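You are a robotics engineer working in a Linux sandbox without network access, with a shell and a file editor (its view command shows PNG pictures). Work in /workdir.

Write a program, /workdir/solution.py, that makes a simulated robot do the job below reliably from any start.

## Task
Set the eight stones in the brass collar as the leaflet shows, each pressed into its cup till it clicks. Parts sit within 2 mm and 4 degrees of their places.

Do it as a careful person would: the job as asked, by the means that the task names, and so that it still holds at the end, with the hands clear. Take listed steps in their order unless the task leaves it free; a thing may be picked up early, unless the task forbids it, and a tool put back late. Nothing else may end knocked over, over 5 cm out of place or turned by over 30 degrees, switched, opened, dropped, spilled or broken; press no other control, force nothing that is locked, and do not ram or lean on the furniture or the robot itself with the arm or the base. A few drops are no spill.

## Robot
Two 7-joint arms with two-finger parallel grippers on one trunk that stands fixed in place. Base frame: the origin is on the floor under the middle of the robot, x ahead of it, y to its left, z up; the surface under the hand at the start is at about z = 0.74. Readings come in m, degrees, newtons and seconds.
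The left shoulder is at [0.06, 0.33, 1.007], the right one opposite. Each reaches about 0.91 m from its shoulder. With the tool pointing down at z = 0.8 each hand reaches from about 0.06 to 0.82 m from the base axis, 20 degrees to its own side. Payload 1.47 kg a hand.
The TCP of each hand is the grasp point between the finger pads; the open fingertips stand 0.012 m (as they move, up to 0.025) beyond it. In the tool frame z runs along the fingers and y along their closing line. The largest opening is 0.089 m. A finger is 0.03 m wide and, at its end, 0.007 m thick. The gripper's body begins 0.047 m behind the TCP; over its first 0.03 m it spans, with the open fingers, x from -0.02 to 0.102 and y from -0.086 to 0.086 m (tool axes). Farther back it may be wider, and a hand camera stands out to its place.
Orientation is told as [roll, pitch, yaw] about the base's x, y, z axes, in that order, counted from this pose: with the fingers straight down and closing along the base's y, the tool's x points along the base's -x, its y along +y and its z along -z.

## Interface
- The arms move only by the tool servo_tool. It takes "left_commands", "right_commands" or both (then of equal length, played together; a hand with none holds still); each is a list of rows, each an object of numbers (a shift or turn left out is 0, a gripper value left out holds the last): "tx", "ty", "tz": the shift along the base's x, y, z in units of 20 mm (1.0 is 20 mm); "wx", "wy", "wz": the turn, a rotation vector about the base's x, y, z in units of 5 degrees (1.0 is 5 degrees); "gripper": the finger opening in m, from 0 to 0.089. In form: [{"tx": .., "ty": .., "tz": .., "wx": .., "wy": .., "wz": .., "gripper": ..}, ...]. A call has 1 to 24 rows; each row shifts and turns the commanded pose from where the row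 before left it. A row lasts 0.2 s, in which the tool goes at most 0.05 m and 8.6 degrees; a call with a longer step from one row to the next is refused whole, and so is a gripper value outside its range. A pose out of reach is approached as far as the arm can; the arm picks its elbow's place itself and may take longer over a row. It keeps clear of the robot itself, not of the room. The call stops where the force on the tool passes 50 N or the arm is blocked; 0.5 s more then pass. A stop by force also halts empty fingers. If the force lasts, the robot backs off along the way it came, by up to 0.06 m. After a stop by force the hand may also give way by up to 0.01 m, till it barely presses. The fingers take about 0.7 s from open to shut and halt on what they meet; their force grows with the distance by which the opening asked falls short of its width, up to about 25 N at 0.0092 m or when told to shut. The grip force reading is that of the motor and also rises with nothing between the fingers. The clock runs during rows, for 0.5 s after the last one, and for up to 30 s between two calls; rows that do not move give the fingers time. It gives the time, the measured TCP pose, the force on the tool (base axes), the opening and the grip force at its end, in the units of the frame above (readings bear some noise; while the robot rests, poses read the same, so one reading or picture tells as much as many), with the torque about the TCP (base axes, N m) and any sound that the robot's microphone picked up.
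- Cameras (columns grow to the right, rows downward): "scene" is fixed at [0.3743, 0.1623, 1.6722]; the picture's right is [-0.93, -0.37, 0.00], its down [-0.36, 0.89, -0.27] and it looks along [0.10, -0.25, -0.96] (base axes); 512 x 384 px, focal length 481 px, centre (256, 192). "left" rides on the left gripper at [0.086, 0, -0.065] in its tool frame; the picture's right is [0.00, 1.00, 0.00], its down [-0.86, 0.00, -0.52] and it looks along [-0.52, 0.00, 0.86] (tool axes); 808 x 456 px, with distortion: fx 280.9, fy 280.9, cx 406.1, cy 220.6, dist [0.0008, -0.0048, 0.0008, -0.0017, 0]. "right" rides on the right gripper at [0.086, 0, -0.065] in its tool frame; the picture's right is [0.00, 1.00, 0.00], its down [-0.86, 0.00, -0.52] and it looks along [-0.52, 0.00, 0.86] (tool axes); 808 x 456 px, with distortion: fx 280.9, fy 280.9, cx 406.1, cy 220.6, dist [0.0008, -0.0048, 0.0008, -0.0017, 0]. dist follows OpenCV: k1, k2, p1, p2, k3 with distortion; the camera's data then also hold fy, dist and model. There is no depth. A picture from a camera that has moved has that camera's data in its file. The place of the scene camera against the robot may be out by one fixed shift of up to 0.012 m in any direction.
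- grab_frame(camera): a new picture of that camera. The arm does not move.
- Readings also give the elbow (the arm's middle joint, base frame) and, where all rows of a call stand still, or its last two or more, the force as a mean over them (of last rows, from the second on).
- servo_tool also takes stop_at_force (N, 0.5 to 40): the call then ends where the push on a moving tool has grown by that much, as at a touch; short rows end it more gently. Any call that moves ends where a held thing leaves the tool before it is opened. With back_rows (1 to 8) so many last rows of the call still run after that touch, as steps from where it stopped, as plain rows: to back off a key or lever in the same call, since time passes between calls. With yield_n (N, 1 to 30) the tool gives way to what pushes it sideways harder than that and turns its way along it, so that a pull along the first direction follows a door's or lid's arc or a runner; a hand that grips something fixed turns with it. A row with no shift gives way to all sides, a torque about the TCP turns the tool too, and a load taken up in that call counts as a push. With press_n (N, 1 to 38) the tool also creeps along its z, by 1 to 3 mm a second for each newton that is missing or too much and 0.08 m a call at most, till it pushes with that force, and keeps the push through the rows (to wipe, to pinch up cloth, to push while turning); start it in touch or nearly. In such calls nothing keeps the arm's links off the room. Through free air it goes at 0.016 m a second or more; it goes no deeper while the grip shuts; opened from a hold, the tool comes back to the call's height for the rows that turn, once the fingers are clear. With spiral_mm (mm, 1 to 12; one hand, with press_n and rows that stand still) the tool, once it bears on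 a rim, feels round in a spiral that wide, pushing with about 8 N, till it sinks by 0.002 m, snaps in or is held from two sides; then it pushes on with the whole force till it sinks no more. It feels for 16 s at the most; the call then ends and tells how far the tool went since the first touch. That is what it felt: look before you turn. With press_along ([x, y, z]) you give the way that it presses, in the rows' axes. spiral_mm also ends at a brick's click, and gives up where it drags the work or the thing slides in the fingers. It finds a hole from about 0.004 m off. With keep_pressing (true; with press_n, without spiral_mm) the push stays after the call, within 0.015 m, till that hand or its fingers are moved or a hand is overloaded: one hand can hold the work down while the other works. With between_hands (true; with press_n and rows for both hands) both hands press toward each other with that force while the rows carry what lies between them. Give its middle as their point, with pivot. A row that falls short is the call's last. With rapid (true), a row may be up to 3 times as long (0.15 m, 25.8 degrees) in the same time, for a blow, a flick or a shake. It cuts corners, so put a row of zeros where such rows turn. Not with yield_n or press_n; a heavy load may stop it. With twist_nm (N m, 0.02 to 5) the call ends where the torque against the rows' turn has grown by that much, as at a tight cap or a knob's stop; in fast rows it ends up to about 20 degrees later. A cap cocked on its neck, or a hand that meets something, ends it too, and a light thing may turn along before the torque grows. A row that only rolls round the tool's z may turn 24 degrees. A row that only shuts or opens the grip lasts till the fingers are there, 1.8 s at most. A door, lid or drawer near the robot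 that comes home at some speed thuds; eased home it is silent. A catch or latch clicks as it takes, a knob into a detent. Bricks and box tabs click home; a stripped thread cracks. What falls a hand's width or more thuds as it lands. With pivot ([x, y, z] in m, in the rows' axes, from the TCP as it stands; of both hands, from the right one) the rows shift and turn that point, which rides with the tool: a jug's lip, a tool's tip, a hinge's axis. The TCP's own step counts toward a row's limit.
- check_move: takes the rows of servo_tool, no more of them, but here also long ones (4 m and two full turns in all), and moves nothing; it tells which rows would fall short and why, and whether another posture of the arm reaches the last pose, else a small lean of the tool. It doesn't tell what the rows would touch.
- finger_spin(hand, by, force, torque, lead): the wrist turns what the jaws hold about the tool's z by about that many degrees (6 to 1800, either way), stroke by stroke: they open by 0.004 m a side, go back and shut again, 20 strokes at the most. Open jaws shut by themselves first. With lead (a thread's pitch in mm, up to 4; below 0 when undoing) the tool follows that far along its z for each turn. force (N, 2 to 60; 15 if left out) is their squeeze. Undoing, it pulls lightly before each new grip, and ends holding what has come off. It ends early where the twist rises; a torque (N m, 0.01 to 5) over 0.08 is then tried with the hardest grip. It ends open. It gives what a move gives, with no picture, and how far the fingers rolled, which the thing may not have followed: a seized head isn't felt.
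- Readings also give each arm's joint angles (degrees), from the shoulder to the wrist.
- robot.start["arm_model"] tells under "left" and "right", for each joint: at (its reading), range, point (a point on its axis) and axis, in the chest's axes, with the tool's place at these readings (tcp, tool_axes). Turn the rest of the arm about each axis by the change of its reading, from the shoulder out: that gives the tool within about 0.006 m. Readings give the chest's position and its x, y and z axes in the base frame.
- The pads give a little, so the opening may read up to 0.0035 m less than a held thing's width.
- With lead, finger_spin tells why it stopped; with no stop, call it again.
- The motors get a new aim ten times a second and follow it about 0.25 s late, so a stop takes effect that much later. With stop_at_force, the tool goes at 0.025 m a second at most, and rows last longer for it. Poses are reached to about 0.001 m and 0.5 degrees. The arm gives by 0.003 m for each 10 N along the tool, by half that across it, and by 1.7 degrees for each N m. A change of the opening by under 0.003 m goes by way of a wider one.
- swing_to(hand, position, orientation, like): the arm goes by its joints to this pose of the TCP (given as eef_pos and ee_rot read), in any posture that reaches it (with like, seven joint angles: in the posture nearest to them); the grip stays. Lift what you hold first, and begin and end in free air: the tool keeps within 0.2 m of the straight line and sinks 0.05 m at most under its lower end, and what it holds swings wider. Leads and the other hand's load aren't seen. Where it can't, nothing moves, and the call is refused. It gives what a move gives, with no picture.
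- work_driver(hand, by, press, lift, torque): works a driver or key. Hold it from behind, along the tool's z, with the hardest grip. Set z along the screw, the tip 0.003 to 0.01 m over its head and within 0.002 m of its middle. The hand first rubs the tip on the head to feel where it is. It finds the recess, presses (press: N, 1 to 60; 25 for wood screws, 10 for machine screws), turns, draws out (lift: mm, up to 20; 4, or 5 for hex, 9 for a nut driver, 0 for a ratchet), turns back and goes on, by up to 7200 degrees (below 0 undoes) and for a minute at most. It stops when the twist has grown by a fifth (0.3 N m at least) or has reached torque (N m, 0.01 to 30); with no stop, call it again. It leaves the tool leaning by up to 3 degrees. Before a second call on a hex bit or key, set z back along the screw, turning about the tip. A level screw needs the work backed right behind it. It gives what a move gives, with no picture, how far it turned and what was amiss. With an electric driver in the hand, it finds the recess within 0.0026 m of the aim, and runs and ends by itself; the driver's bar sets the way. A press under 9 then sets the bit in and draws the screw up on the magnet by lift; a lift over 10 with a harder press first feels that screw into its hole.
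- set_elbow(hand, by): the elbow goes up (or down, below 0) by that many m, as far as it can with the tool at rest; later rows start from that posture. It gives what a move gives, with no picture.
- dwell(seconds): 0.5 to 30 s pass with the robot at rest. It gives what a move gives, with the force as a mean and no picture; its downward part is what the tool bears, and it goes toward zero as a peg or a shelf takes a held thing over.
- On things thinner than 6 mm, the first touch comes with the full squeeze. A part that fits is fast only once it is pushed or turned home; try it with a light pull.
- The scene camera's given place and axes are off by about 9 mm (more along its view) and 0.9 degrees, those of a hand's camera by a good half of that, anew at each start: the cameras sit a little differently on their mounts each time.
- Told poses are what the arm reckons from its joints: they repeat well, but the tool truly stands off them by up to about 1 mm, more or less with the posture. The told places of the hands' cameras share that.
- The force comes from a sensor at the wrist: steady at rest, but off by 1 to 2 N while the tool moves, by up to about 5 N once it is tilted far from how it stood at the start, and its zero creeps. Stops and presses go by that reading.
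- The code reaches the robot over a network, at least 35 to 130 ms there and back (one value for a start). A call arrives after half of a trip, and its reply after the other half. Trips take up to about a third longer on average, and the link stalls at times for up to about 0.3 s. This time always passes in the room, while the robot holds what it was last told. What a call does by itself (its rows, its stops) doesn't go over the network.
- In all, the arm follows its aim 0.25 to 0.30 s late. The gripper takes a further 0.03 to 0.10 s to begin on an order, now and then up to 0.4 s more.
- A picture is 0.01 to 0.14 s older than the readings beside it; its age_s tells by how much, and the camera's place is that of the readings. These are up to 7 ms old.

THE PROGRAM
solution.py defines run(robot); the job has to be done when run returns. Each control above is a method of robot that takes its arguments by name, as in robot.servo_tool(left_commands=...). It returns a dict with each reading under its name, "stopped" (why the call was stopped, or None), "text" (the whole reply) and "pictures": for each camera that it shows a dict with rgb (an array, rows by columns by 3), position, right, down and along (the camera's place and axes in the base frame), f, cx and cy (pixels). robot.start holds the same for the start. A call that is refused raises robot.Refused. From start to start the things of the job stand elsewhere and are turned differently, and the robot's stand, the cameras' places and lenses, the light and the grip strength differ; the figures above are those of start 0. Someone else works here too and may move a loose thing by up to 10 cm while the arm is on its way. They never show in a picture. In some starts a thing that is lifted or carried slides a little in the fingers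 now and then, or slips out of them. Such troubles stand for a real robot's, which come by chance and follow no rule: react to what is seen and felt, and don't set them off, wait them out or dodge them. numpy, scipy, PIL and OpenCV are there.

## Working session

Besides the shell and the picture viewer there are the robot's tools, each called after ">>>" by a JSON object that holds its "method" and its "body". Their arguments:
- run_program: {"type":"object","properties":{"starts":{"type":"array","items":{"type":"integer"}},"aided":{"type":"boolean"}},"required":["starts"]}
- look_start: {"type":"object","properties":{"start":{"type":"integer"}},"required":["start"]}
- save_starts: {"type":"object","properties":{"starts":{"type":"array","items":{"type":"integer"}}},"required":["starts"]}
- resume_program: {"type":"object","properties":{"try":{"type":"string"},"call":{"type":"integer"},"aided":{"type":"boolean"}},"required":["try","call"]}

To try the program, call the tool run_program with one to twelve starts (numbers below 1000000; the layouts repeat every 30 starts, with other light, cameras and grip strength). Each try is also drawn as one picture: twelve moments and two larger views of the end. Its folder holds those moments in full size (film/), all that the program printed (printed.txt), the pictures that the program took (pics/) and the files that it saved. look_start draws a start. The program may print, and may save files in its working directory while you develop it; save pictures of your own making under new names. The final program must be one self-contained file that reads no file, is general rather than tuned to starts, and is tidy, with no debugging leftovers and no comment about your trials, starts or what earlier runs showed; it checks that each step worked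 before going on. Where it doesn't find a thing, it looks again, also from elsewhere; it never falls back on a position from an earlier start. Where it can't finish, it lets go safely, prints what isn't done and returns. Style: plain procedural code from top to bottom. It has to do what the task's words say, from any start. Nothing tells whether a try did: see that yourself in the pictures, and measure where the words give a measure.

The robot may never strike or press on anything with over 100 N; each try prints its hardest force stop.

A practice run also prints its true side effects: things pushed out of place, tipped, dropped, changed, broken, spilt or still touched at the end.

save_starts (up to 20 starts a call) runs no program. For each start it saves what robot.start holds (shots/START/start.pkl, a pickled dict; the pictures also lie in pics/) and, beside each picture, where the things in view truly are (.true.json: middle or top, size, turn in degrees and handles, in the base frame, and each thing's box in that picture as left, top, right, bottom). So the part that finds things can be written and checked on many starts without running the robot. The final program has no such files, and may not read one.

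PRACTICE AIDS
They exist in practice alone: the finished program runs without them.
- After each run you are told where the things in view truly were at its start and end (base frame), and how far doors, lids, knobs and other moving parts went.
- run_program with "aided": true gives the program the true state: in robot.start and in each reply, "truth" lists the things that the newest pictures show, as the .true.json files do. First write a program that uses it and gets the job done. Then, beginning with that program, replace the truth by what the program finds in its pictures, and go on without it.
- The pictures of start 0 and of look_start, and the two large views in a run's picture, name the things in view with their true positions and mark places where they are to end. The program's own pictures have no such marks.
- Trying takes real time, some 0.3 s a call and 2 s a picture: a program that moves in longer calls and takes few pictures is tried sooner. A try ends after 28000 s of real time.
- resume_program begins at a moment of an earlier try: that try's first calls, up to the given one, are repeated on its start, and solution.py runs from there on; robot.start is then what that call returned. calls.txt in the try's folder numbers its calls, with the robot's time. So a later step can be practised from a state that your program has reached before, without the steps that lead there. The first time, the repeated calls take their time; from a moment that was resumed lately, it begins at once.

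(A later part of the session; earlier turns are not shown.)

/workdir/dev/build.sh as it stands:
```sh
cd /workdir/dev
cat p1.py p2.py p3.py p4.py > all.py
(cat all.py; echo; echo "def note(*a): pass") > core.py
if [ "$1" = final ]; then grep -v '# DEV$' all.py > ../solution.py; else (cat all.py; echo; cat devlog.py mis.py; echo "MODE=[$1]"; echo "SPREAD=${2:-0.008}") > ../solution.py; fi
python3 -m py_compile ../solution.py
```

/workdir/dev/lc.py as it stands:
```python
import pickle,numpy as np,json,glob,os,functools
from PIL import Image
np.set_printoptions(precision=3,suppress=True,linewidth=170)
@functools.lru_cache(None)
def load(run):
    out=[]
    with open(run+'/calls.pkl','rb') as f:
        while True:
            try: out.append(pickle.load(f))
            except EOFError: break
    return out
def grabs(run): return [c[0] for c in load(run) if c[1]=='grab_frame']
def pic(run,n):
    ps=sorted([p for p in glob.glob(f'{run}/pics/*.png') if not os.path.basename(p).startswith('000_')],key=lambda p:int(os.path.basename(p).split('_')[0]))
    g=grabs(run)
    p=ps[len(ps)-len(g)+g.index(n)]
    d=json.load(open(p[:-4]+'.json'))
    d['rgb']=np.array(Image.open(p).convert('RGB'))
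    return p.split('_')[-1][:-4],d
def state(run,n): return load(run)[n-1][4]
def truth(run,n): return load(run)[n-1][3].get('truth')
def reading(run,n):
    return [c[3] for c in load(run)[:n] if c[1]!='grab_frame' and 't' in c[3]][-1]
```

```bash
cd /workdir/dev; cat p4.py
```

```text
# ---------------------------------------------------------------- looking round

def raw_view(job, hand):
    """Let the arm come to rest, and take a picture."""
    job["reading"] = job["robot"].dwell(seconds=0.5)
    job["sounds"] += str(job["reading"].get("heard", ""))
    return read_picture(job["robot"].grab_frame(camera=hand)["pictures"][hand])


def look(job, hand):
    return remounted(raw_view(job, hand), job["mount"][hand])


def update_collar(job, view):
    """Measure the collar in a view, seeking it afresh if it has been moved. Gives the fit, or None."""
    fit = fit_collar([view], job["collar"], job["filled"], KNOWN_PLACE + KNOWN_MOUNT)
    if fit is None or level_distance(fit["place"], job["collar"]) > 0.003:
        fit = best_fit([fit, fit_collar([view], spot_collar(view), job["filled"], ROUGH_PLACE + KNOWN_MOUNT)])
    if fit is not None:
        job["collar"] = fit["place"]
        note('collar', fit['place'] * [1000, 1000, 1], fit['mount'] * 1000, fit['edges'], fit['miss'])  # DEV
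    else: note('collar NOT FOUND')  # DEV
    return fit


def is_set(job, kind, foot, sight=UP):
    """Whether what is seen at foot, along this line of sight, is a stone that already sits in its cup."""
    return any(np.linalg.norm(np.cross(cup_place(job, cup) - foot, sight))
               < RADIUS[CUPS[cup][0]] + 0.004 * (CUPS[cup][0] == kind) for cup in job["filled"])


def update_stones(job, view):
    """Bring the list of loose stones up to date with a view."""
    def gone(stone):
        around = stone["foot"] + 0.007 * UP + np.vstack([r * heading(np.arange(0.0, 360.0, 30.0)) for r in (0.003, 0.01)])
        return (labels_at(view, project(view, around)) == TABLE).all()

    def is_sheen(stone, larger):
        radius = RADIUS[larger["kind"]]
        return RADIUS[stone["kind"]] < radius and level_distance(stone["foot"], larger["foot"]) < radius + 0.002

    earlier = [stone for stone in job["loose"] if not gone(stone)]
    fresh = []
    for kind, foot in spot_stones(view, job["collar"]):
        printed = leaflet_distance(job["leaflet"], np.linspace(foot, view["origin"], 40)).min() < -0.005
        if printed or is_set(job, kind, foot, unit(foot - view["origin"])):
            continue
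        stone = {"kind": kind, "foot": foot, "range": np.linalg.norm(foot - view["origin"])}
        same = [old for old in earlier if old["kind"] == kind
                and level_distance(old["foot"], foot) < 0.008 + 0.025 * (old["range"] + stone["range"])]
        earlier = [old for old in earlier if not any(old is match for match in same)]
        fresh.append(min([stone, *same], key=lambda seen: seen["range"] + 0.05 * (seen is not stone)))
    job["loose"] = [stone for stone in fresh + earlier if not any(is_sheen(stone, other) for other in fresh + earlier)]


def lookouts():
    """Hands and poses from which the table is searched, the widest views first."""
    for pose in ((0.45, 0.2, 1.06, 5.0, 0.0), (0.58, 0.25, 1.06, 30.0, 0.0), (0.45, 0.02, 0.95, 0.0, 0.0),
                 (0.42, 0.22, 0.92, 20.0, -10.0), (0.52, 0.25, 0.93, 80.0, 0.0), (0.64, 0.25, 1.07, 60.0, 0.0)):
        for hand in SIDE:
            yield hand, mirrored(hand, pose)


def first_survey(job):
    """Find the leaflet and the collar. Gives the pictures that were used, with their hands, or None."""
    shots = [(hand, read_picture(job["robot"].start["pictures"][hand])) for hand in SIDE]
    for count, (hand, pose) in enumerate(lookouts()):
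        if job["leaflet"] is not None:
            travel(job, hand, pose)
        elif pose[2] > TABLE_Z + LEAFLET_HEIGHT + 0.04:
            rise(job, hand, LEAFLET_HEIGHT + 0.02)
            move(job, hand, pose)
        else:
            continue
        shots.append((hand, raw_view(job, hand)))
        if count % 2 == 0:
            continue
        if job["leaflet"] is None:
            job["leaflet"] = spot_leaflet([view for _, view in shots])
        fit = best_fit(fit_collar([view], spot_collar(view), [], ROUGH_PLACE + ROUGH_MOUNT) for _, view in shots[-2:])
        if fit is not None:
            job["collar"] = fit["place"]
        if job["collar"] is not None and job["leaflet"] is not None:
            return shots
    return None


def collar_viewpoint(job, hand, twist):
    """A pose, with the wrist wound by about twist, from which the whole collar is seen close up, or None."""
    middle = to_base(job["collar"], [0.04, 0.0, 0.0])
    poses, prices = [], []
    for turn, height, back, aside in itertools.product((0, -15, 15), (0.09, 0.13, 0.18), (-0.04, 0, 0.04, 0.08),
                                                       np.arange(-0.15, 0.16, 0.05)):
        yaw = bearing(hand, middle) + SIDE[hand] * (twist + turn)
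        if -0.3 * height < back < 1.1 * height - 0.07:
            poses.append([*(middle + height * UP + turned([0.02 - back, aside, 0.0], yaw)), yaw, 0.0])
            prices.append(0.02 * abs(turn) + 30 * (height + abs(back) + abs(aside)))
    prices = np.array(prices) + pose_prices(job, hand, np.array(poses))
    return np.array(poses[np.argmin(prices)]) if np.isfinite(prices.min()) else None


def calibrate(job, hand):
    """Learn how a hand's camera sits on its mount from views of the collar from several sides."""
    for _ in range(3):
        views = []
        for twist in (35, 100, 165):
            pose = collar_viewpoint(job, hand, twist)
            if pose is None or not travel(job, hand, pose, WIDE_OPEN):
                continue
            view = raw_view(job, hand)
            place = spot_collar(view)
            if place is not None:
                job["collar"] = place
                views.append(view)
        fit = fit_collar(views, job["collar"], job["filled"], ROUGH_PLACE + ROUGH_MOUNT, (20, 12, 6, 3, 2))
        if fit is not None:
            job["mount"][hand], job["collar"] = fit["mount"], fit["place"]
            note('cal', hand, len(views), fit['place'] * [1000, 1000, 1], fit['mount'] * 1000, fit['edges'], fit['miss'], [np.linalg.norm(remounted(a, fit['mount'])['origin'] - b['origin']) * 1000 for a, b in zip(views, fit['views'])])  # DEV
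            return True
        note('CAL FAILED')  # DEV
    return False


def bare_table(views):
    """Points in the middle of the table, well inside its edge."""
    spots = table_grid((0.34, -0.24), (0.68, 0.25), 0.02).reshape(-1, 3)
    shown = [np.any([labels_at(view, project(view, spots - [back, 0.0, 0.0])) == TABLE for view in views], axis=0)
             for back in (0.0, 0.02, 0.04, 0.06)]
    return spots[np.all(shown, axis=0)]


def all_found(job):
    return all(sum(stone["kind"] == kind for stone in job["loose"]) >= len(free_cups(job, kind)) for kind in RADIUS)


def look_round(job, hand):
    """Look with an empty hand, and note where the collar and the loose stones are."""
    view = look(job, hand)
    update_collar(job, view)
    update_stones(job, view)


def look_from_above(job, hand):
    rise(job, hand)
    set_fingers(job, hand, WIDE_OPEN)
    rise(job, hand, 0.09)
    look_round(job, hand)


def next_plan(job, kind):
    """The plan for the next stone of a kind, or None. Searches the table while a stone is unaccounted for."""
    close_ups = [(hand, collar_viewpoint(job, hand, twist)) for hand in SIDE for twist in (50, 165)]
    places = list(lookouts())
    for hand, pose in places[:2] + close_ups + places[2:]:
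        plan = best_plan(job, kind) if all_found(job) else None
        if plan is not None:
            return plan
        if pose is not None and np.isfinite(pose_prices(job, hand, pose[None])[0]) and travel(job, hand, pose, WIDE_OPEN):
            note('SEARCH', hand, pose)  # DEV
            look_round(job, hand)
    return best_plan(job, kind)


# ---------------------------------------------------------------- handling a stone

def nearest_loose(job, kind, foot, within):
    near = [stone for stone in job["loose"] if stone["kind"] == kind and level_distance(stone["foot"], foot) < within]
    return min(near, key=lambda stone: level_distance(stone["foot"], foot), default=None)


def forget(job, stone):
    job["loose"] = [other for other in job["loose"] if other is not stone]


def examine(job, plan):
    """Look closely at the planned stone from three sides, and note just how it lies."""
    hand, stone, kind = plan["hand"], plan["stone"], plan["stone"]["kind"]
    above = shifted(plan["pick"], HOVER_HEIGHT * UP)
    sides = np.array([shifted(above, turned([0.0, aside, 0.0], above[3])) + [0.0, 0.0, 0.0, turn, 0.0]
                      for aside, turn in ((0.09, 0.0), (-0.09, 0.0), (0.0, 60.0), (0.0, -60.0))])
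    prices = pose_prices(job, hand, sides) + [0.0, 0.0, 0.4, 0.4]
    views = []
    for pose in [*(sides[side] for side in np.argsort(prices)[:2] if np.isfinite(prices[side])), above]:
        travel(job, hand, pose, 2 * RADIUS[kind] + PICK_GAP)
        views.append(look(job, hand))
        update_stones(job, views[-1])
        stone = nearest_loose(job, kind, stone["foot"], 0.025)
        if stone is None:
            note('GONE')  # DEV
            return
    fit = fit_lie(views, kind, stone["foot"], RIM_TOP * on_collar(job, stone), job["trust"][kind])
    if fit["cover"] < 0.4 or is_set(job, kind, fit["foot"]):
        note('PHANTOM')  # DEV
        forget(job, stone)
    elif fit["miss"] < 1.6 or stone.get("examined"):
        stone.update(foot=fit["foot"], axis=fit["axis"], range=0.0)
    stone["examined"] = True


def pick(job, plan):
    """Take the planned stone. Gives its foot in the camera's frame, or None if it is not in the hand."""
    hand, stone, pose, kind = plan["hand"], plan["stone"], plan["pick"], plan["stone"]["kind"]
    width = 2 * RADIUS[kind]
    forget(job, stone)
    if not (travel(job, hand, shifted(pose, CARRY_HEIGHT * UP), width + PICK_GAP)
            and move(job, hand, pose, 0.005, stop_at_force=5)):
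        return None
    view = look(job, hand)
    seen = fit_stone([view], kind, stone["foot"], stone["axis"])
    sight = unit(stone["foot"] - view["origin"])
    aside = np.cross(sight, np.cross(seen["foot"] - stone["foot"], sight))
    note('low', (seen['foot'] - stone['foot']) @ tool_axes(pose) * 1000, seen['miss'], seen['cover'])  # DEV
    if seen["cover"] < 0.4 or np.linalg.norm(aside) > 0.003:
        return None
    settle(job, hand, shifted(pose, aside * [1.0, 1.0, 0.0]), 0.0008)
    set_fingers(job, hand, width + 0.004)
    set_fingers(job, hand, 0.0)
    view = look(job, hand)
    held = fit_stone([view], kind, seen["foot"], stone["axis"])
    note('held', job['reading'][hand + '_width'], (held['foot'] - measured_pose(job, hand)[0]) @ tool_axes(pose) * 1000, (held['foot'] - seen['foot']) @ tool_axes(pose) * 1000, held['miss'], held['cover'])  # DEV
    by_its_wall = -0.004 < job["reading"][hand + "_width"] - width < 0.002
    if not carries(job, hand) or not (by_its_wall or plan["cup"] is None):
        release(job, hand)
        return None
    ahead = heading(pose[3])
    foot = held["foot"] + ahead * np.median([(fit["foot"] - held["foot"]) @ ahead for fit in (stone, seen, held)])
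    return {"kind": kind, "foot": view["axes"] @ (foot - view["origin"])}


def put_down(job, hand, pose):
    """Stand the stone on the table, if it is still in the hand."""
    if carries(job, hand):
        travel(job, hand, shifted(pose, CARRY_HEIGHT * UP))
    if carries(job, hand):
        lower(job, hand, pose[2])
        release(job, hand)


def line_up(job, hand, held, cup):
    """Look at the collar past the held stone. Gives the pose that seats the stone in its cup, or None."""
    fit = update_collar(job, look(job, hand))
    if fit is None or not carries(job, hand):
        return None
    foot = fit["views"][0]["origin"] + held["foot"] @ fit["views"][0]["axes"]
    note('inhand', 0, 0, 0, 'to cup', (cup_place(job, cup) - foot) @ tool_axes(hand_pose(job, hand)) * 1000)  # DEV
    return shifted(hand_pose(job, hand), cup_place(job, cup) - foot)


def bring_over_cup(job, plan, held):
    """Hold the stone just over its cup, following the collar if it is moved. Gives the seating pose, or None."""
    hand, cup = plan["hand"], plan["cup"]
    for _ in range(3):
        poses, prices = grip_options(job, hand, plan["grip"], held, cup_place(job, cup), RELEASE_GAP)
        prices += 0.001 * np.abs(poses[:, 3] - hand_pose(job, hand)[3])
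        planned = poses[np.argmin(prices)]
        if prices.min() >= CRAMPED or not travel(job, hand, shifted(planned, CARRY_HEIGHT * UP)):
            return None
        pose = line_up(job, hand, held, cup)
        if pose is not None and level_distance(pose, planned) < 0.006:
            move(job, hand, shifted(pose, 0.007 * UP), 0.005, stop_at_force=5)
            pose = line_up(job, hand, held, cup)
        if pose is None or level_distance(pose, planned) < 0.006:
            return pose
    return None


def clicked(job):
    return "snap" in job["sounds"]


def press(job, hand, pose):
    """Push the held stone down past its seating pose, by steps till it clicks, and then stop pushing."""
    settle(job, hand, shifted(pose, 0.006 * UP))
    for depth in (0.003, 0.006, 0.009):
        on_rim = depth > 0.006 and hand_pose(job, hand)[2] > pose[2] + 0.002
        if clicked(job) or on_rim or not carries(job, hand):
            break
        move(job, hand, shifted(pose, -depth * UP), 0.0015)
        note('press', depth, job['sounds'], (measured_pose(job, hand)[0] - pose[:3]) * 1000, job['reading'][hand + '_ft_force'])  # DEV
    move(job, hand, hand_pose(job, hand), 0.004)


def insert(job, plan, held):
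    """Carry the held stone to its cup and press it in. Gives "clicked", "jammed" or "missed"."""
    job["sounds"] = ""
    for nudge in (0.0, 0.0012, -0.0012):
        pose = bring_over_cup(job, plan, held)
        if pose is not None and not clicked(job):
            press(job, plan["hand"], shifted(pose, nudge * heading(pose[3])))
        if clicked(job):
            return "clicked"
        if pose is None or not carries(job, plan["hand"]):
            return "missed"
    return "jammed"


def press_from_above(job, plan, cup):
    """Push on a stone that lies in its cup with the shut fingertips. Tells whether it has clicked."""
    hand, pose = plan["hand"], plan["pick"]
    top = cup_place(job, cup) + (STONE_WALL + DOME_RISE * RADIUS[CUPS[cup][0]]) * UP
    touch = shifted(pose, top - plan["stone"]["foot"] - plan["grip"][2] * UP)
    if travel(job, hand, shifted(touch, 0.02 * UP)):
        set_fingers(job, hand, 0.0)
        move(job, hand, shifted(touch, -0.005 * UP), 0.002, stop_at_force=10)
        rise(job, hand)
    note('PRESSED FROM ABOVE', job['sounds'])  # DEV
    return clicked(job)


def seated(job, hand, cups):
    """Those of these cups in which the hand's camera shows the right stone in its place."""
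    fit = update_collar(job, look(job, hand))
    if fit is None:
        return []
    stones = [fit_stone(fit["views"], CUPS[cup][0], cup_place(job, cup), sunk=0.003) for cup in cups]
    note('seated', [(cup, level_distance(s['foot'], cup_place(job, cup)) * 1000, s['miss'], s['cover']) for cup, s in zip(cups, stones)])  # DEV
    return [cup for cup, stone in zip(cups, stones)
            if stone["cover"] > 0.3 and level_distance(stone["foot"], cup_place(job, cup)) < 0.002]


def inspect(job, cups):
    """Look the collar over, from several sides if need be. Gives those cups whose stone is not seen in its place."""
    for hand, twist in itertools.product(sorted(SIDE, key=lambda hand: hand != job["busy"]), (50, 165)):
        pose = collar_viewpoint(job, hand, twist)
        if cups and pose is not None and travel(job, hand, pose, WIDE_OPEN):
            seen = seated(job, hand, cups)
            cups = [cup for cup in cups if cup not in seen]
    return cups


def carry_out(job, plan):
    """Pick the planned stone up and bring it to its cup or its stop-over. Tells whether it now sits in its cup."""
    hand, kind = plan["hand"], plan["stone"]["kind"]
    held = pick(job, plan)
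    if held is None:
        note('FAILED pick')  # DEV
        job["failed"][hand].append(plan["pick"])
        job["trust"][kind] = min(job["trust"][kind], TRUST["touched"])
    elif plan["cup"] is None:
        put_down(job, hand, plan["put"])
        job["trust"][kind] = TRUST["touched"]
    else:
        outcome = insert(job, plan, held)
        if outcome == "clicked":
            lower(job, hand, plan["put"][2])
            release(job, hand)
            if seated(job, hand, [plan["cup"]]) or not inspect(job, [plan["cup"]]):
                return True
        elif carries(job, hand):
            job["failed"][hand].append(plan["put"])
            put_down(job, hand, plan["pick"])
        note('FAILED insert', outcome)  # DEV
        job["trust"][kind] = TRUST["jammed" if outcome == "jammed" else "touched"]
    return False


def set_stone(job, kind):
    """Set one stone of this kind. Gives its cup, or None if that could not be done."""
    job["sounds"] = ""
    for _ in range(30):
        plan = next_plan(job, kind)
        if plan is None:
            return None
        stone = plan["stone"]
        note('PLAN', NAME[kind], plan["hand"], plan['cup'], plan['grip'], plan['price'], plan['pick'], plan['put'])  # DEV
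        if "axis" not in stone:
            examine(job, plan)
            continue
        for cup in free_cups(job, kind) if stone["kind"] == kind else []:
            in_cup = stone["axis"][2] > 0 and level_distance(stone["foot"], cup_place(job, cup)) < 0.003
            if in_cup and press_from_above(job, plan, cup):
                forget(job, stone)
                return cup
        if carry_out(job, plan):
            return plan["cup"]
        look_from_above(job, plan["hand"])
    return None


# ---------------------------------------------------------------- the job

def get_bearings(job):
    """Find the leaflet, the collar and the stones, and calibrate the cameras. Tells whether that worked."""
    shots = first_survey(job)
    if shots is None:
        return False
    rest(job, "right")
    for hand in SIDE:
        calibrate(job, hand)
    views = [remounted(view, job["mount"][hand]) for hand, view in shots]
    leaflet = spot_leaflet(views)
    job["leaflet"] = job["leaflet"] if leaflet is None else leaflet
    job["bare"] = bare_table(views)
    for view in views:
        update_stones(job, view)
    note('loose', [(NAME[s['kind']], s['foot'][:2] * 1000) for s in job['loose']])  # DEV
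    return True


def set_all(job):
    for kind, _, _ in CUPS:
        cup = set_stone(job, kind)
        if cup is None:
            return
        job["filled"].append(cup)
    for cup in inspect(job, job["filled"]):
        print(f"A {NAME[CUPS[cup][0]]} stone clicked, but was not seen in its cup at the end.")


def clear_hands(job):
    """Stand a stone that is still held on the table, and take the working hand away."""
    hand = job["busy"]
    if hand is not None and carries(job, hand):
        pose = hand_pose(job, hand)
        pose[2] = TABLE_Z + FINGER_END + 0.003
        put_down(job, hand, pose)
    if hand is not None:
        rest(job, hand)


def run(robot):
    robot = wrap(robot)  # DEV
    job = {"robot": robot, "reading": robot.start, "sounds": "", "busy": None, "leaflet": None, "collar": None,
           "loose": [], "filled": [], "mount": dict.fromkeys(SIDE, np.zeros(6)), "shut": dict.fromkeys(SIDE, False),
           "failed": {hand: [] for hand in SIDE}, "trust": dict.fromkeys(RADIUS, TRUST["untouched"])}
    job["aim"] = {hand: measured_pose(job, hand) for hand in SIDE}
    robot.job = job  # DEV
    try:
        if get_bearings(job):
            mischief(job)  # DEV
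            set_all(job)
        else:
            print("The collar or the leaflet was not found.")
    except robot.Refused as refusal:
        print("The robot refused a move:", refusal)
    clear_hands(job)
    missing = [NAME[kind] for cup, (kind, _, _) in enumerate(CUPS) if cup not in job["filled"]]
    print("Stones not set: " + ", ".join(missing) if missing else "All eight stones have clicked into their cups.")
```

```bash
cd /workdir/dev; cat devlog.py mis.py rep.py; tail -3 ../solution.py
```

```text
import pickle,numpy as np,time
N=[0]
def fmt(a):
    if isinstance(a,(float,np.floating)): return f'{a:.3f}'.rstrip('0') if abs(a)<1 else f'{a:.1f}'
    if isinstance(a,(list,tuple,np.ndarray)): return '['+' '.join(fmt(x) for x in a)+']'
    return str(a)
def note(*a):
    with open('notes.txt','a') as f: f.write(f'{N[0]} '+' '.join(fmt(x) for x in a)+'\n')
class wrap:
    def __init__(s,r): s.r=r;s.start=r.start;s.Refused=r.Refused;s.job=None
    def __getattr__(s,n):
        def f(**k):
            N[0]+=1
            r=getattr(s.r,n)(**k)
            d={a:b for a,b in r.items() if a!='pictures'}
            j={a:b for a,b in s.job.items() if a in('mount','collar','filled','leaflet','loose')} if n=='grab_frame' else None
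            with open('calls.pkl','ab') as fh: pickle.dump((N[0],n,k,d,j),fh)
            if n not in('grab_frame','set_elbow','dwell'):
                ex=[l for l in r['text'].split('\n') if not l.startswith(('t:','left_','right_','chest','left joints','right joints','stops so far','hardest'))]
                if ex and ex!=['heard: snap']: note('   !',n,[e[:150] for e in ex])
            return r
        return f

def mischief(job):
    """dev only: tip stones over / drop them on the collar"""
    import random
    rnd=random.Random(int(abs(job['collar'][0])*1e6))
    def ready(kind):
        for _ in range(4):
            p=best_plan(job,kind)
            if p is None: return None
            if 'axis' in p['stone']: return p['stone']
            examine(job,p)
    def carry(p):
        if np.isfinite(p['price']) and pick(job,p) is not None: put_down(job,p['hand'],p['put'])
        look_from_above(job,job['busy'])
    for kind,what in MODE:
        s=ready(kind)
        if s is None: continue
        note('MISCHIEF',NAME[kind],what);job['trust'][kind]=0.
        if what in('side','dome'):
            p=plan_stop_over(job,s,[(16.,-.002,.0012,0.)],TIPPED_GRIP);carry(p)
            if what=='dome':
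                s=nearest_loose(job,kind,p['put'][:3],.08)
                if s is None: continue
                examine(job,plan_stone(job,s));s=nearest_loose(job,kind,p['put'][:3],.08)
                if s is None or s.get('axis',UP)[2]!=0: continue
                p=plan_stone({**job,'loose':[o for o in job['loose'] if o is not s]},{**s,'axis':-s['axis']});p['stone']=s;carry(p)
        else:
            goal=cup_place(job,what)+[rnd.uniform(-1,1)*SPREAD,rnd.uniform(-1,1)*SPREAD,.022]
            p=plan_carry(job,s,goal,SETTING_GRIPS)
            if np.isfinite(p['price']) and pick(job,p) is not None:
                travel(job,p['hand'],p['put']);release(job,p['hand'])
            look_from_above(job,job['busy'])
    if MODE: note('MISCHIEF over')
from lc import *
import sys,re,core as K
from collections import Counter
for i in range(int(sys.argv[1]),int(sys.argv[2])+1):
  for R in sorted(glob.glob(f"../runs/{i:03d}_*")):
    C=load(R);L=open(R+'/notes.txt').read().split('\n')
    ev=[]
    for l in L:
        for k in('NOT FOUND','FAILED insert','FAILED pick','CAL FAILED','GONE','SEARCH','PRESSED','left the tool','leant','blocked','out of reach','inhand None','held 0','low None','seated [None','PHANTOM','MISCHIEF'):
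            if k in l and not(k=='held 0' and 'None' not in l): ev.append(l.split()[0]+':'+k)
        if ' press ' in l and 'snap' not in l: ev.append(l.split()[0]+':nosnap')
        if ' stone [' in l and 'None' in l: ev.append(l.split()[0]+':stoneNone')
    e=max((c[3]['left_elbow'][1],c[0]) for c in C if 't' in c[3])
    heard=Counter(c[3]['heard'] for c in C if c[3].get('heard'))
    print(R[8:],len(C),'elbow',e,dict(heard),'| '+'; '.join(ev[:26]))
    if MODE: note('MISCHIEF over')
MODE=[(GREEN,5),(TEAL,1),(RED,0)]
SPREAD=0.0012
```

>>> {"method": "run_program", "body": {"starts": [12,25], "aided": true}}

```text
start 12: the program ran to its end; ended at 768 s after 592 calls; force stops 0; side effects: none; picture: runs/017_start12/film.png
truly, at the start (base frame, m): brass collar middle [0.599, 0.015, 0.743], turned -124.0 degrees; red carnelian stone middle [0.437, -0.05, 0.748], turned 155.0 degrees; teal turquoise stone middle [0.543, 0.336, 0.747], turned 176.0 degrees; teal turquoise stone middle [0.423, -0.154, 0.747], turned 30.0 degrees; purple amethyst stone middle [0.41, -0.299, 0.747], turned -22.0 degrees; purple amethyst stone middle [0.626, 0.194, 0.747], turned -113.0 degrees; green malachite stone middle [0.48, 0.221, 0.746], turned -117.0 degrees; green malachite stone middle [0.588, -0.162, 0.746], turned -49.0 degrees; blue lapis stone middle [0.518, 0.195, 0.747], turned 136.0 degrees
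truly, at the end (base frame, m): brass collar middle [0.599, 0.017, 0.743], turned -125.0 degrees; red carnelian stone middle [0.557, 0.047, 0.75], turned 158.0 degrees; teal turquoise stone middle [0.579, 0.069, 0.749], turned 151.0 degrees; teal turquoise stone middle [0.543, 0.018, 0.749], turned 144.0 degrees; purple amethyst stone middle [0.541, -0.011, 0.749], turned -49.0 degrees; purple amethyst stone middle [0.605, 0.081, 0.749], turned -143.0 degrees; green malachite stone middle [0.547, -0.034, 0.749], turned -92.0 degrees; green malachite stone middle [0.629, 0.084, 0.749], turned 106.0 degrees; blue lapis stone middle [0.53, 0.065, 0.749], turned -141.0 degrees
All eight stones have clicked into their cups.

start 25: the program ran to its end; ended at 545 s after 449 calls; force stops 0; side effects: none; picture: runs/017_start25/film.png
truly, at the start (base frame, m): brass collar middle [0.47, -0.002, 0.743], turned 79.0 degrees; red carnelian stone middle [0.635, -0.129, 0.748], turned -174.0 degrees; teal turquoise stone middle [0.438, 0.177, 0.747], turned -41.0 degrees; teal turquoise stone middle [0.681, -0.122, 0.747], turned 111.0 degrees; purple amethyst stone middle [0.388, -0.255, 0.747], turned -75.0 degrees; purple amethyst stone middle [0.63, -0.058, 0.747], turned 26.0 degrees; green malachite stone middle [0.603, 0.153, 0.746], turned -173.0 degrees; green malachite stone middle [0.636, 0.0, 0.746], turned 11.0 degrees; blue lapis stone middle [0.603, 0.238, 0.747], turned 89.0 degrees
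truly, at the end (base frame, m): brass collar middle [0.471, -0.003, 0.743], turned 79.0 degrees; red carnelian stone middle [0.521, -0.013, 0.75], turned -174.0 degrees; teal turquoise stone middle [0.521, 0.019, 0.749], turned -45.0 degrees; teal turquoise stone middle [0.51, -0.043, 0.749], turned 29.0 degrees; purple amethyst stone middle [0.511, 0.046, 0.749], turned -87.0 degrees; purple amethyst stone middle [0.491, -0.064, 0.749], turned -60.0 degrees; green malachite stone middle [0.497, 0.065, 0.749], turned -125.0 degrees; green malachite stone middle [0.47, -0.076, 0.749], turned 15.0 degrees; blue lapis stone middle [0.553, -0.019, 0.749], turned 27.0 degrees
All eight stones have clicked into their cups.
```

```bash
cd /workdir/dev; python3 rep.py 17 17; sh build.sh; tail -2 ../solution.py
```

```text
017_start12 592 elbow (0.466, 1) {'snap': 8} | 44:MISCHIEF; 72:MISCHIEF; 102:MISCHIEF; 119:MISCHIEF; 132:PRESSED; 346:SEARCH; 414:SEARCH
017_start25 449 elbow (0.4329, 1) {'snap': 8} | 43:MISCHIEF; 78:MISCHIEF; 108:MISCHIEF; 129:MISCHIEF; 143:PRESSED; 157:PRESSED
MODE=[]
SPREAD=0.008
```

View /workdir/runs/017_start12/film.png

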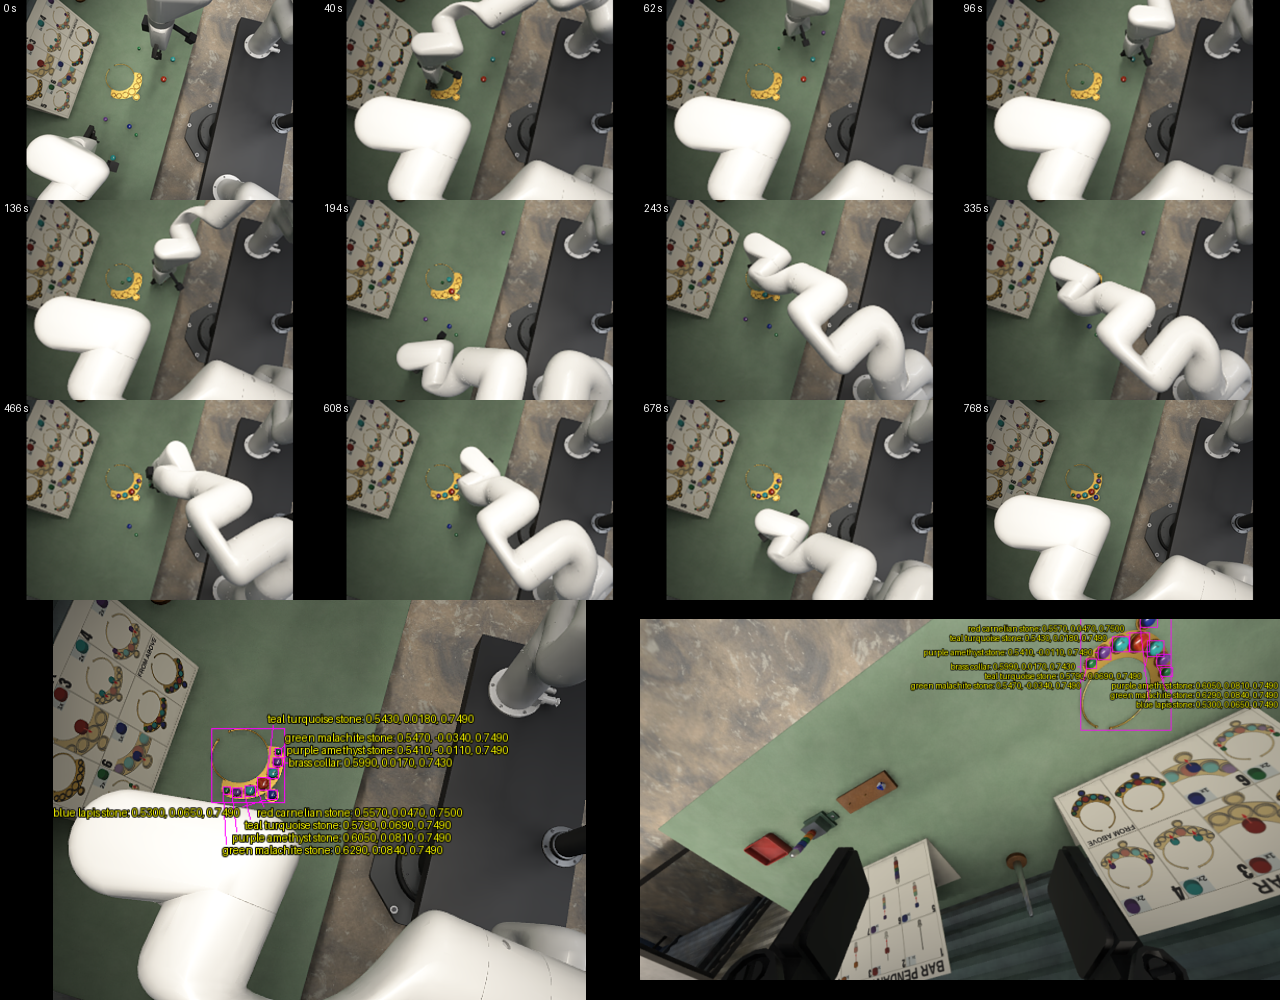

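>>> {"method": "run_program", "body": {"starts": [33,36,38,40,41,43,44,45]}}

```text
start 33: the program ran to its end; ended at 491 s after 396 calls; force stops 0; side effects: none; picture: runs/018_start33/film.png
truly, at the start (base frame, m): brass collar middle [0.443, -0.069, 0.743], turned -151.0 degrees; red carnelian stone middle [0.331, -0.4, 0.748], turned 39.0 degrees; teal turquoise stone middle [0.695, 0.294, 0.747], turned 34.0 degrees; teal turquoise stone middle [0.528, -0.256, 0.747], turned 165.0 degrees; purple amethyst stone middle [0.603, -0.119, 0.747], turned -79.0 degrees; purple amethyst stone middle [0.463, 0.119, 0.747], turned -19.0 degrees; green malachite stone middle [0.607, -0.051, 0.746], turned 66.0 degrees; green malachite stone middle [0.511, -0.31, 0.746], turned -99.0 degrees; blue lapis stone middle [0.321, 0.095, 0.747], turned -69.0 degrees; leaflet middle [0.752, -0.012, 0.873], turned -95.0 degrees
truly, at the end (base frame, m): brass collar middle [0.443, -0.069, 0.743], turned -151.0 degrees; red carnelian stone middle [0.418, -0.024, 0.75], turned 87.0 degrees; teal turquoise stone middle [0.448, -0.014, 0.749], turned -4.0 degrees; teal turquoise stone middle [0.393, -0.044, 0.749], turned 98.0 degrees; purple amethyst stone middle [0.477, -0.015, 0.749], turned -64.0 degrees; purple amethyst stone middle [0.379, -0.069, 0.749], turned -8.0 degrees; green malachite stone middle [0.373, -0.092, 0.749], turned 114.0 degrees; green malachite stone middle [0.499, -0.023, 0.749], turned -66.0 degrees; blue lapis stone middle [0.402, 0.004, 0.749], turned 14.0 degrees
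All eight stones have clicked into their cups.

start 36: the program ran to its end; ended at 450 s after 361 calls; force stops 0; side effects: none; picture: runs/018_start36/film.png
truly, at the start (base frame, m): brass collar middle [0.614, 0.147, 0.743], turned -10.0 degrees; red carnelian stone middle [0.513, -0.147, 0.748], turned -8.0 degrees; teal turquoise stone middle [0.592, 0.336, 0.747], turned 74.0 degrees; teal turquoise stone middle [0.674, -0.079, 0.747], turned 32.0 degrees; purple amethyst stone middle [0.627, -0.105, 0.747], turned -33.0 degrees; purple amethyst stone middle [0.649, 0.388, 0.747], turned 168.0 degrees; green malachite stone middle [0.65, 0.01, 0.746], turned -65.0 degrees; green malachite stone middle [0.577, -0.204, 0.746], turned -16.0 degrees; blue lapis stone middle [0.482, 0.257, 0.747], turned -133.0 degrees
truly, at the end (base frame, m): brass collar middle [0.617, 0.147, 0.743], turned -11.0 degrees; red carnelian stone middle [0.607, 0.096, 0.75], turned 5.0 degrees; teal turquoise stone middle [0.639, 0.096, 0.749], turned 17.0 degrees; teal turquoise stone middle [0.577, 0.108, 0.749], turned 50.0 degrees; purple amethyst stone middle [0.556, 0.127, 0.749], turned -25.0 degrees; purple amethyst stone middle [0.666, 0.106, 0.749], turned 115.0 degrees; green malachite stone middle [0.685, 0.12, 0.749], turned -58.0 degrees; green malachite stone middle [0.544, 0.147, 0.749], turned -15.0 degrees; blue lapis stone middle [0.601, 0.065, 0.749], turned -123.0 degrees; chipped bead middle [0.6, -0.42, 0.758], turned -90.0 degrees
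All eight stones have clicked into their cups.

start 38: the program ran to its end; ended at 399 s after 340 calls; force stops 0; side effects: none; picture: runs/018_start38/film.png
truly, at the start (base frame, m): brass collar middle [0.496, -0.038, 0.743], turned 88.0 degrees; red carnelian stone middle [0.518, -0.295, 0.748], turned 113.0 degrees; teal turquoise stone middle [0.664, 0.202, 0.747], turned 22.0 degrees; teal turquoise stone middle [0.475, -0.196, 0.747], turned -33.0 degrees; purple amethyst stone middle [0.566, -0.173, 0.747], turned -7.0 degrees; purple amethyst stone middle [0.565, 0.11, 0.747], turned 0.0 degrees; green malachite stone middle [0.535, 0.177, 0.746], turned 150.0 degrees; green malachite stone middle [0.686, -0.107, 0.746], turned 93.0 degrees; blue lapis stone middle [0.447, 0.148, 0.747], turned -166.0 degrees
truly, at the end (base frame, m): brass collar middle [0.497, -0.039, 0.743], turned 87.0 degrees; red carnelian stone middle [0.549, -0.041, 0.75], turned 135.0 degrees; teal turquoise stone middle [0.541, -0.072, 0.749], turned 56.0 degrees; teal turquoise stone middle [0.544, -0.01, 0.749], turned -54.0 degrees; purple amethyst stone middle [0.525, -0.096, 0.749], turned -75.0 degrees; purple amethyst stone middle [0.531, 0.015, 0.749], turned 71.0 degrees; green malachite stone middle [0.507, -0.111, 0.749], turned 123.0 degrees; green malachite stone middle [0.514, 0.032, 0.749], turned 83.0 degrees; blue lapis stone middle [0.581, -0.043, 0.749], turned 155.0 degrees
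All eight stones have clicked into their cups.

start 40: the program ran to its end; ended at 437 s after 347 calls; force stops 0; side effects: none; picture: runs/018_start40/film.png
truly, at the start (base frame, m): brass collar middle [0.58, 0.001, 0.743], turned -7.0 degrees; red carnelian stone middle [0.691, -0.268, 0.748], turned -22.0 degrees; teal turquoise stone middle [0.705, 0.152, 0.747], turned 113.0 degrees; teal turquoise stone middle [0.556, -0.163, 0.747], turned -68.0 degrees; purple amethyst stone middle [0.437, 0.056, 0.747], turned 8.0 degrees; purple amethyst stone middle [0.492, 0.216, 0.747], turned 99.0 degrees; green malachite stone middle [0.696, 0.308, 0.746], turned -56.0 degrees; green malachite stone middle [0.765, -0.18, 0.746], turned -178.0 degrees; blue lapis stone middle [0.518, 0.276, 0.747], turned -27.0 degrees
truly, at the end (base frame, m): brass collar middle [0.583, 0.001, 0.743], turned -6.0 degrees; red carnelian stone middle [0.577, -0.051, 0.75], turned -1.0 degrees; teal turquoise stone middle [0.609, -0.048, 0.749], turned 103.0 degrees; teal turquoise stone middle [0.547, -0.041, 0.749], turned -44.0 degrees; purple amethyst stone middle [0.635, -0.036, 0.749], turned 0.0 degrees; purple amethyst stone middle [0.524, -0.024, 0.749], turned -175.0 degrees; green malachite stone middle [0.51, -0.005, 0.749], turned -150.0 degrees; green malachite stone middle [0.653, -0.019, 0.749], turned -127.0 degrees; blue lapis stone middle [0.574, -0.082, 0.749], turned -17.0 degrees
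All eight stones have clicked into their cups.

start 41: the program ran to its end; ended at 469 s after 407 calls; force stops 0; side effects: none; picture: runs/018_start41/film.png
truly, at the start (base frame, m): brass collar middle [0.57, -0.013, 0.743], turned 0.0 degrees; red carnelian stone middle [0.643, -0.211, 0.748], turned -127.0 degrees; teal turquoise stone middle [0.632, 0.146, 0.747], turned 82.0 degrees; teal turquoise stone middle [0.352, -0.365, 0.747], turned 123.0 degrees; purple amethyst stone middle [0.512, -0.199, 0.747], turned 179.0 degrees; purple amethyst stone middle [0.511, 0.244, 0.747], turned -130.0 degrees; green malachite stone middle [0.479, 0.2, 0.746], turned 75.0 degrees; green malachite stone middle [0.398, -0.251, 0.746], turned -127.0 degrees; blue lapis stone middle [0.587, 0.128, 0.747], turned -118.0 degrees; leaflet middle [0.83, -0.107, 0.873], turned -85.0 degrees
truly, at the end (base frame, m): brass collar middle [0.572, -0.013, 0.743], turned 0.0 degrees; red carnelian stone middle [0.572, -0.065, 0.75], turned -114.0 degrees; teal turquoise stone middle [0.604, -0.059, 0.749], turned 71.0 degrees; teal turquoise stone middle [0.541, -0.059, 0.749], turned -166.0 degrees; purple amethyst stone middle [0.516, -0.045, 0.749], turned -159.0 degrees; purple amethyst stone middle [0.628, -0.044, 0.749], turned -155.0 degrees; green malachite stone middle [0.5, -0.027, 0.749], turned 128.0 degrees; green malachite stone middle [0.644, -0.026, 0.749], turned -179.0 degrees; blue lapis stone middle [0.573, -0.097, 0.749], turned -86.0 degrees
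All eight stones have clicked into their cups.

start 43: the program ran to its end; ended at 430 s after 355 calls; force stops 0; side effects: none; picture: runs/018_start43/film.png
truly, at the start (base frame, m): brass collar middle [0.486, 0.017, 0.743], turned 0.0 degrees; red carnelian stone middle [0.49, -0.263, 0.748], turned 94.0 degrees; teal turquoise stone middle [0.7, 0.314, 0.747], turned 163.0 degrees; teal turquoise stone middle [0.571, -0.334, 0.747], turned -90.0 degrees; purple amethyst stone middle [0.657, -0.22, 0.747], turned 1.0 degrees; purple amethyst stone middle [0.337, 0.103, 0.747], turned 75.0 degrees; green malachite stone middle [0.619, 0.061, 0.746], turned -20.0 degrees; green malachite stone middle [0.484, -0.205, 0.746], turned -58.0 degrees; blue lapis stone middle [0.48, 0.22, 0.747], turned -83.0 degrees; leaflet middle [0.779, 0.036, 0.873], turned -87.0 degrees
truly, at the end (base frame, m): brass collar middle [0.487, 0.017, 0.743], turned 0.0 degrees; red carnelian stone middle [0.487, -0.035, 0.75], turned 117.0 degrees; teal turquoise stone middle [0.518, -0.029, 0.749], turned 124.0 degrees; teal turquoise stone middle [0.455, -0.029, 0.749], turned -40.0 degrees; purple amethyst stone middle [0.431, -0.014, 0.749], turned -3.0 degrees; purple amethyst stone middle [0.543, -0.014, 0.749], turned 75.0 degrees; green malachite stone middle [0.558, 0.003, 0.749], turned -105.0 degrees; green malachite stone middle [0.415, 0.004, 0.749], turned -52.0 degrees; blue lapis stone middle [0.486, -0.067, 0.749], turned -57.0 degrees
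All eight stones have clicked into their cups.

start 44: the program ran to its end; ended at 444 s after 370 calls; force stops 0; side effects: none; picture: runs/018_start44/film.png
truly, at the start (base frame, m): brass collar middle [0.58, 0.048, 0.743], turned 81.0 degrees; red carnelian stone middle [0.667, -0.092, 0.748], turned 64.0 degrees; teal turquoise stone middle [0.695, 0.23, 0.747], turned -130.0 degrees; teal turquoise stone middle [0.627, -0.296, 0.747], turned 42.0 degrees; purple amethyst stone middle [0.677, -0.246, 0.747], turned 49.0 degrees; purple amethyst stone middle [0.596, 0.362, 0.747], turned -37.0 degrees; green malachite stone middle [0.711, 0.282, 0.746], turned 118.0 degrees; green malachite stone middle [0.44, -0.034, 0.746], turned -41.0 degrees; blue lapis stone middle [0.622, 0.217, 0.747], turned -115.0 degrees
truly, at the end (base frame, m): brass collar middle [0.582, 0.047, 0.743], turned 80.0 degrees; red carnelian stone middle [0.633, 0.038, 0.75], turned 72.0 degrees; teal turquoise stone middle [0.632, 0.07, 0.749], turned -77.0 degrees; teal turquoise stone middle [0.622, 0.008, 0.749], turned -17.0 degrees; purple amethyst stone middle [0.622, 0.097, 0.749], turned 15.0 degrees; purple amethyst stone middle [0.603, -0.013, 0.749], turned -61.0 degrees; green malachite stone middle [0.607, 0.116, 0.749], turned 7.0 degrees; green malachite stone middle [0.583, -0.026, 0.749], turned -32.0 degrees; blue lapis stone middle [0.664, 0.033, 0.749], turned -175.0 degrees; chipped bead middle [0.6, -0.47, 0.758], turned -90.0 degrees
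All eight stones have clicked into their cups.

start 45: the program ran to its end; ended at 1859 s after 1385 calls; force stops 0; side effects: none; picture: runs/018_start45/film.png
truly, at the start (base frame, m): brass collar middle [0.506, 0.116, 0.743], turned -167.0 degrees; red carnelian stone middle [0.554, -0.088, 0.748], turned 68.0 degrees; teal turquoise stone middle [0.64, 0.225, 0.747], turned 171.0 degrees; teal turquoise stone middle [0.689, -0.012, 0.747], turned -42.0 degrees; purple amethyst stone middle [0.459, -0.158, 0.747], turned 66.0 degrees; purple amethyst stone middle [0.549, 0.308, 0.747], turned 18.0 degrees; green malachite stone middle [0.678, 0.048, 0.746], turned 26.0 degrees; green malachite stone middle [0.721, -0.144, 0.746], turned -83.0 degrees; blue lapis stone middle [0.681, 0.283, 0.747], turned 15.0 degrees; chipped bead middle [0.55, -0.42, 0.758], turned -90.0 degrees
truly, at the end (base frame, m): brass collar middle [0.513, 0.112, 0.743], turned -169.0 degrees; red carnelian stone middle [0.503, 0.163, 0.75], turned 92.0 degrees; teal turquoise stone middle [0.473, 0.151, 0.749], turned 142.0 degrees; teal turquoise stone middle [0.535, 0.163, 0.749], turned 146.0 degrees; purple amethyst stone middle [0.562, 0.153, 0.749], turned -169.0 degrees; purple amethyst stone middle [0.452, 0.132, 0.749], turned -7.0 degrees; green malachite stone middle [0.44, 0.111, 0.749], turned 55.0 degrees; green malachite stone middle [0.581, 0.139, 0.749], turned 116.0 degrees; blue lapis stone middle [0.497, 0.194, 0.749], turned 48.0 degrees; chipped bead middle [0.55, -0.42, 0.758], turned -90.0 degrees; bead board middle [0.55, -0.47, 0.75], turned -90.0 degrees
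All eight stones have clicked into their cups.
```

```bash
cd /workdir; ls runs/017_start12
```

```text
calls.pkl
calls.txt
film
film.png
notes.txt
pics
printed.txt
solution.py
```

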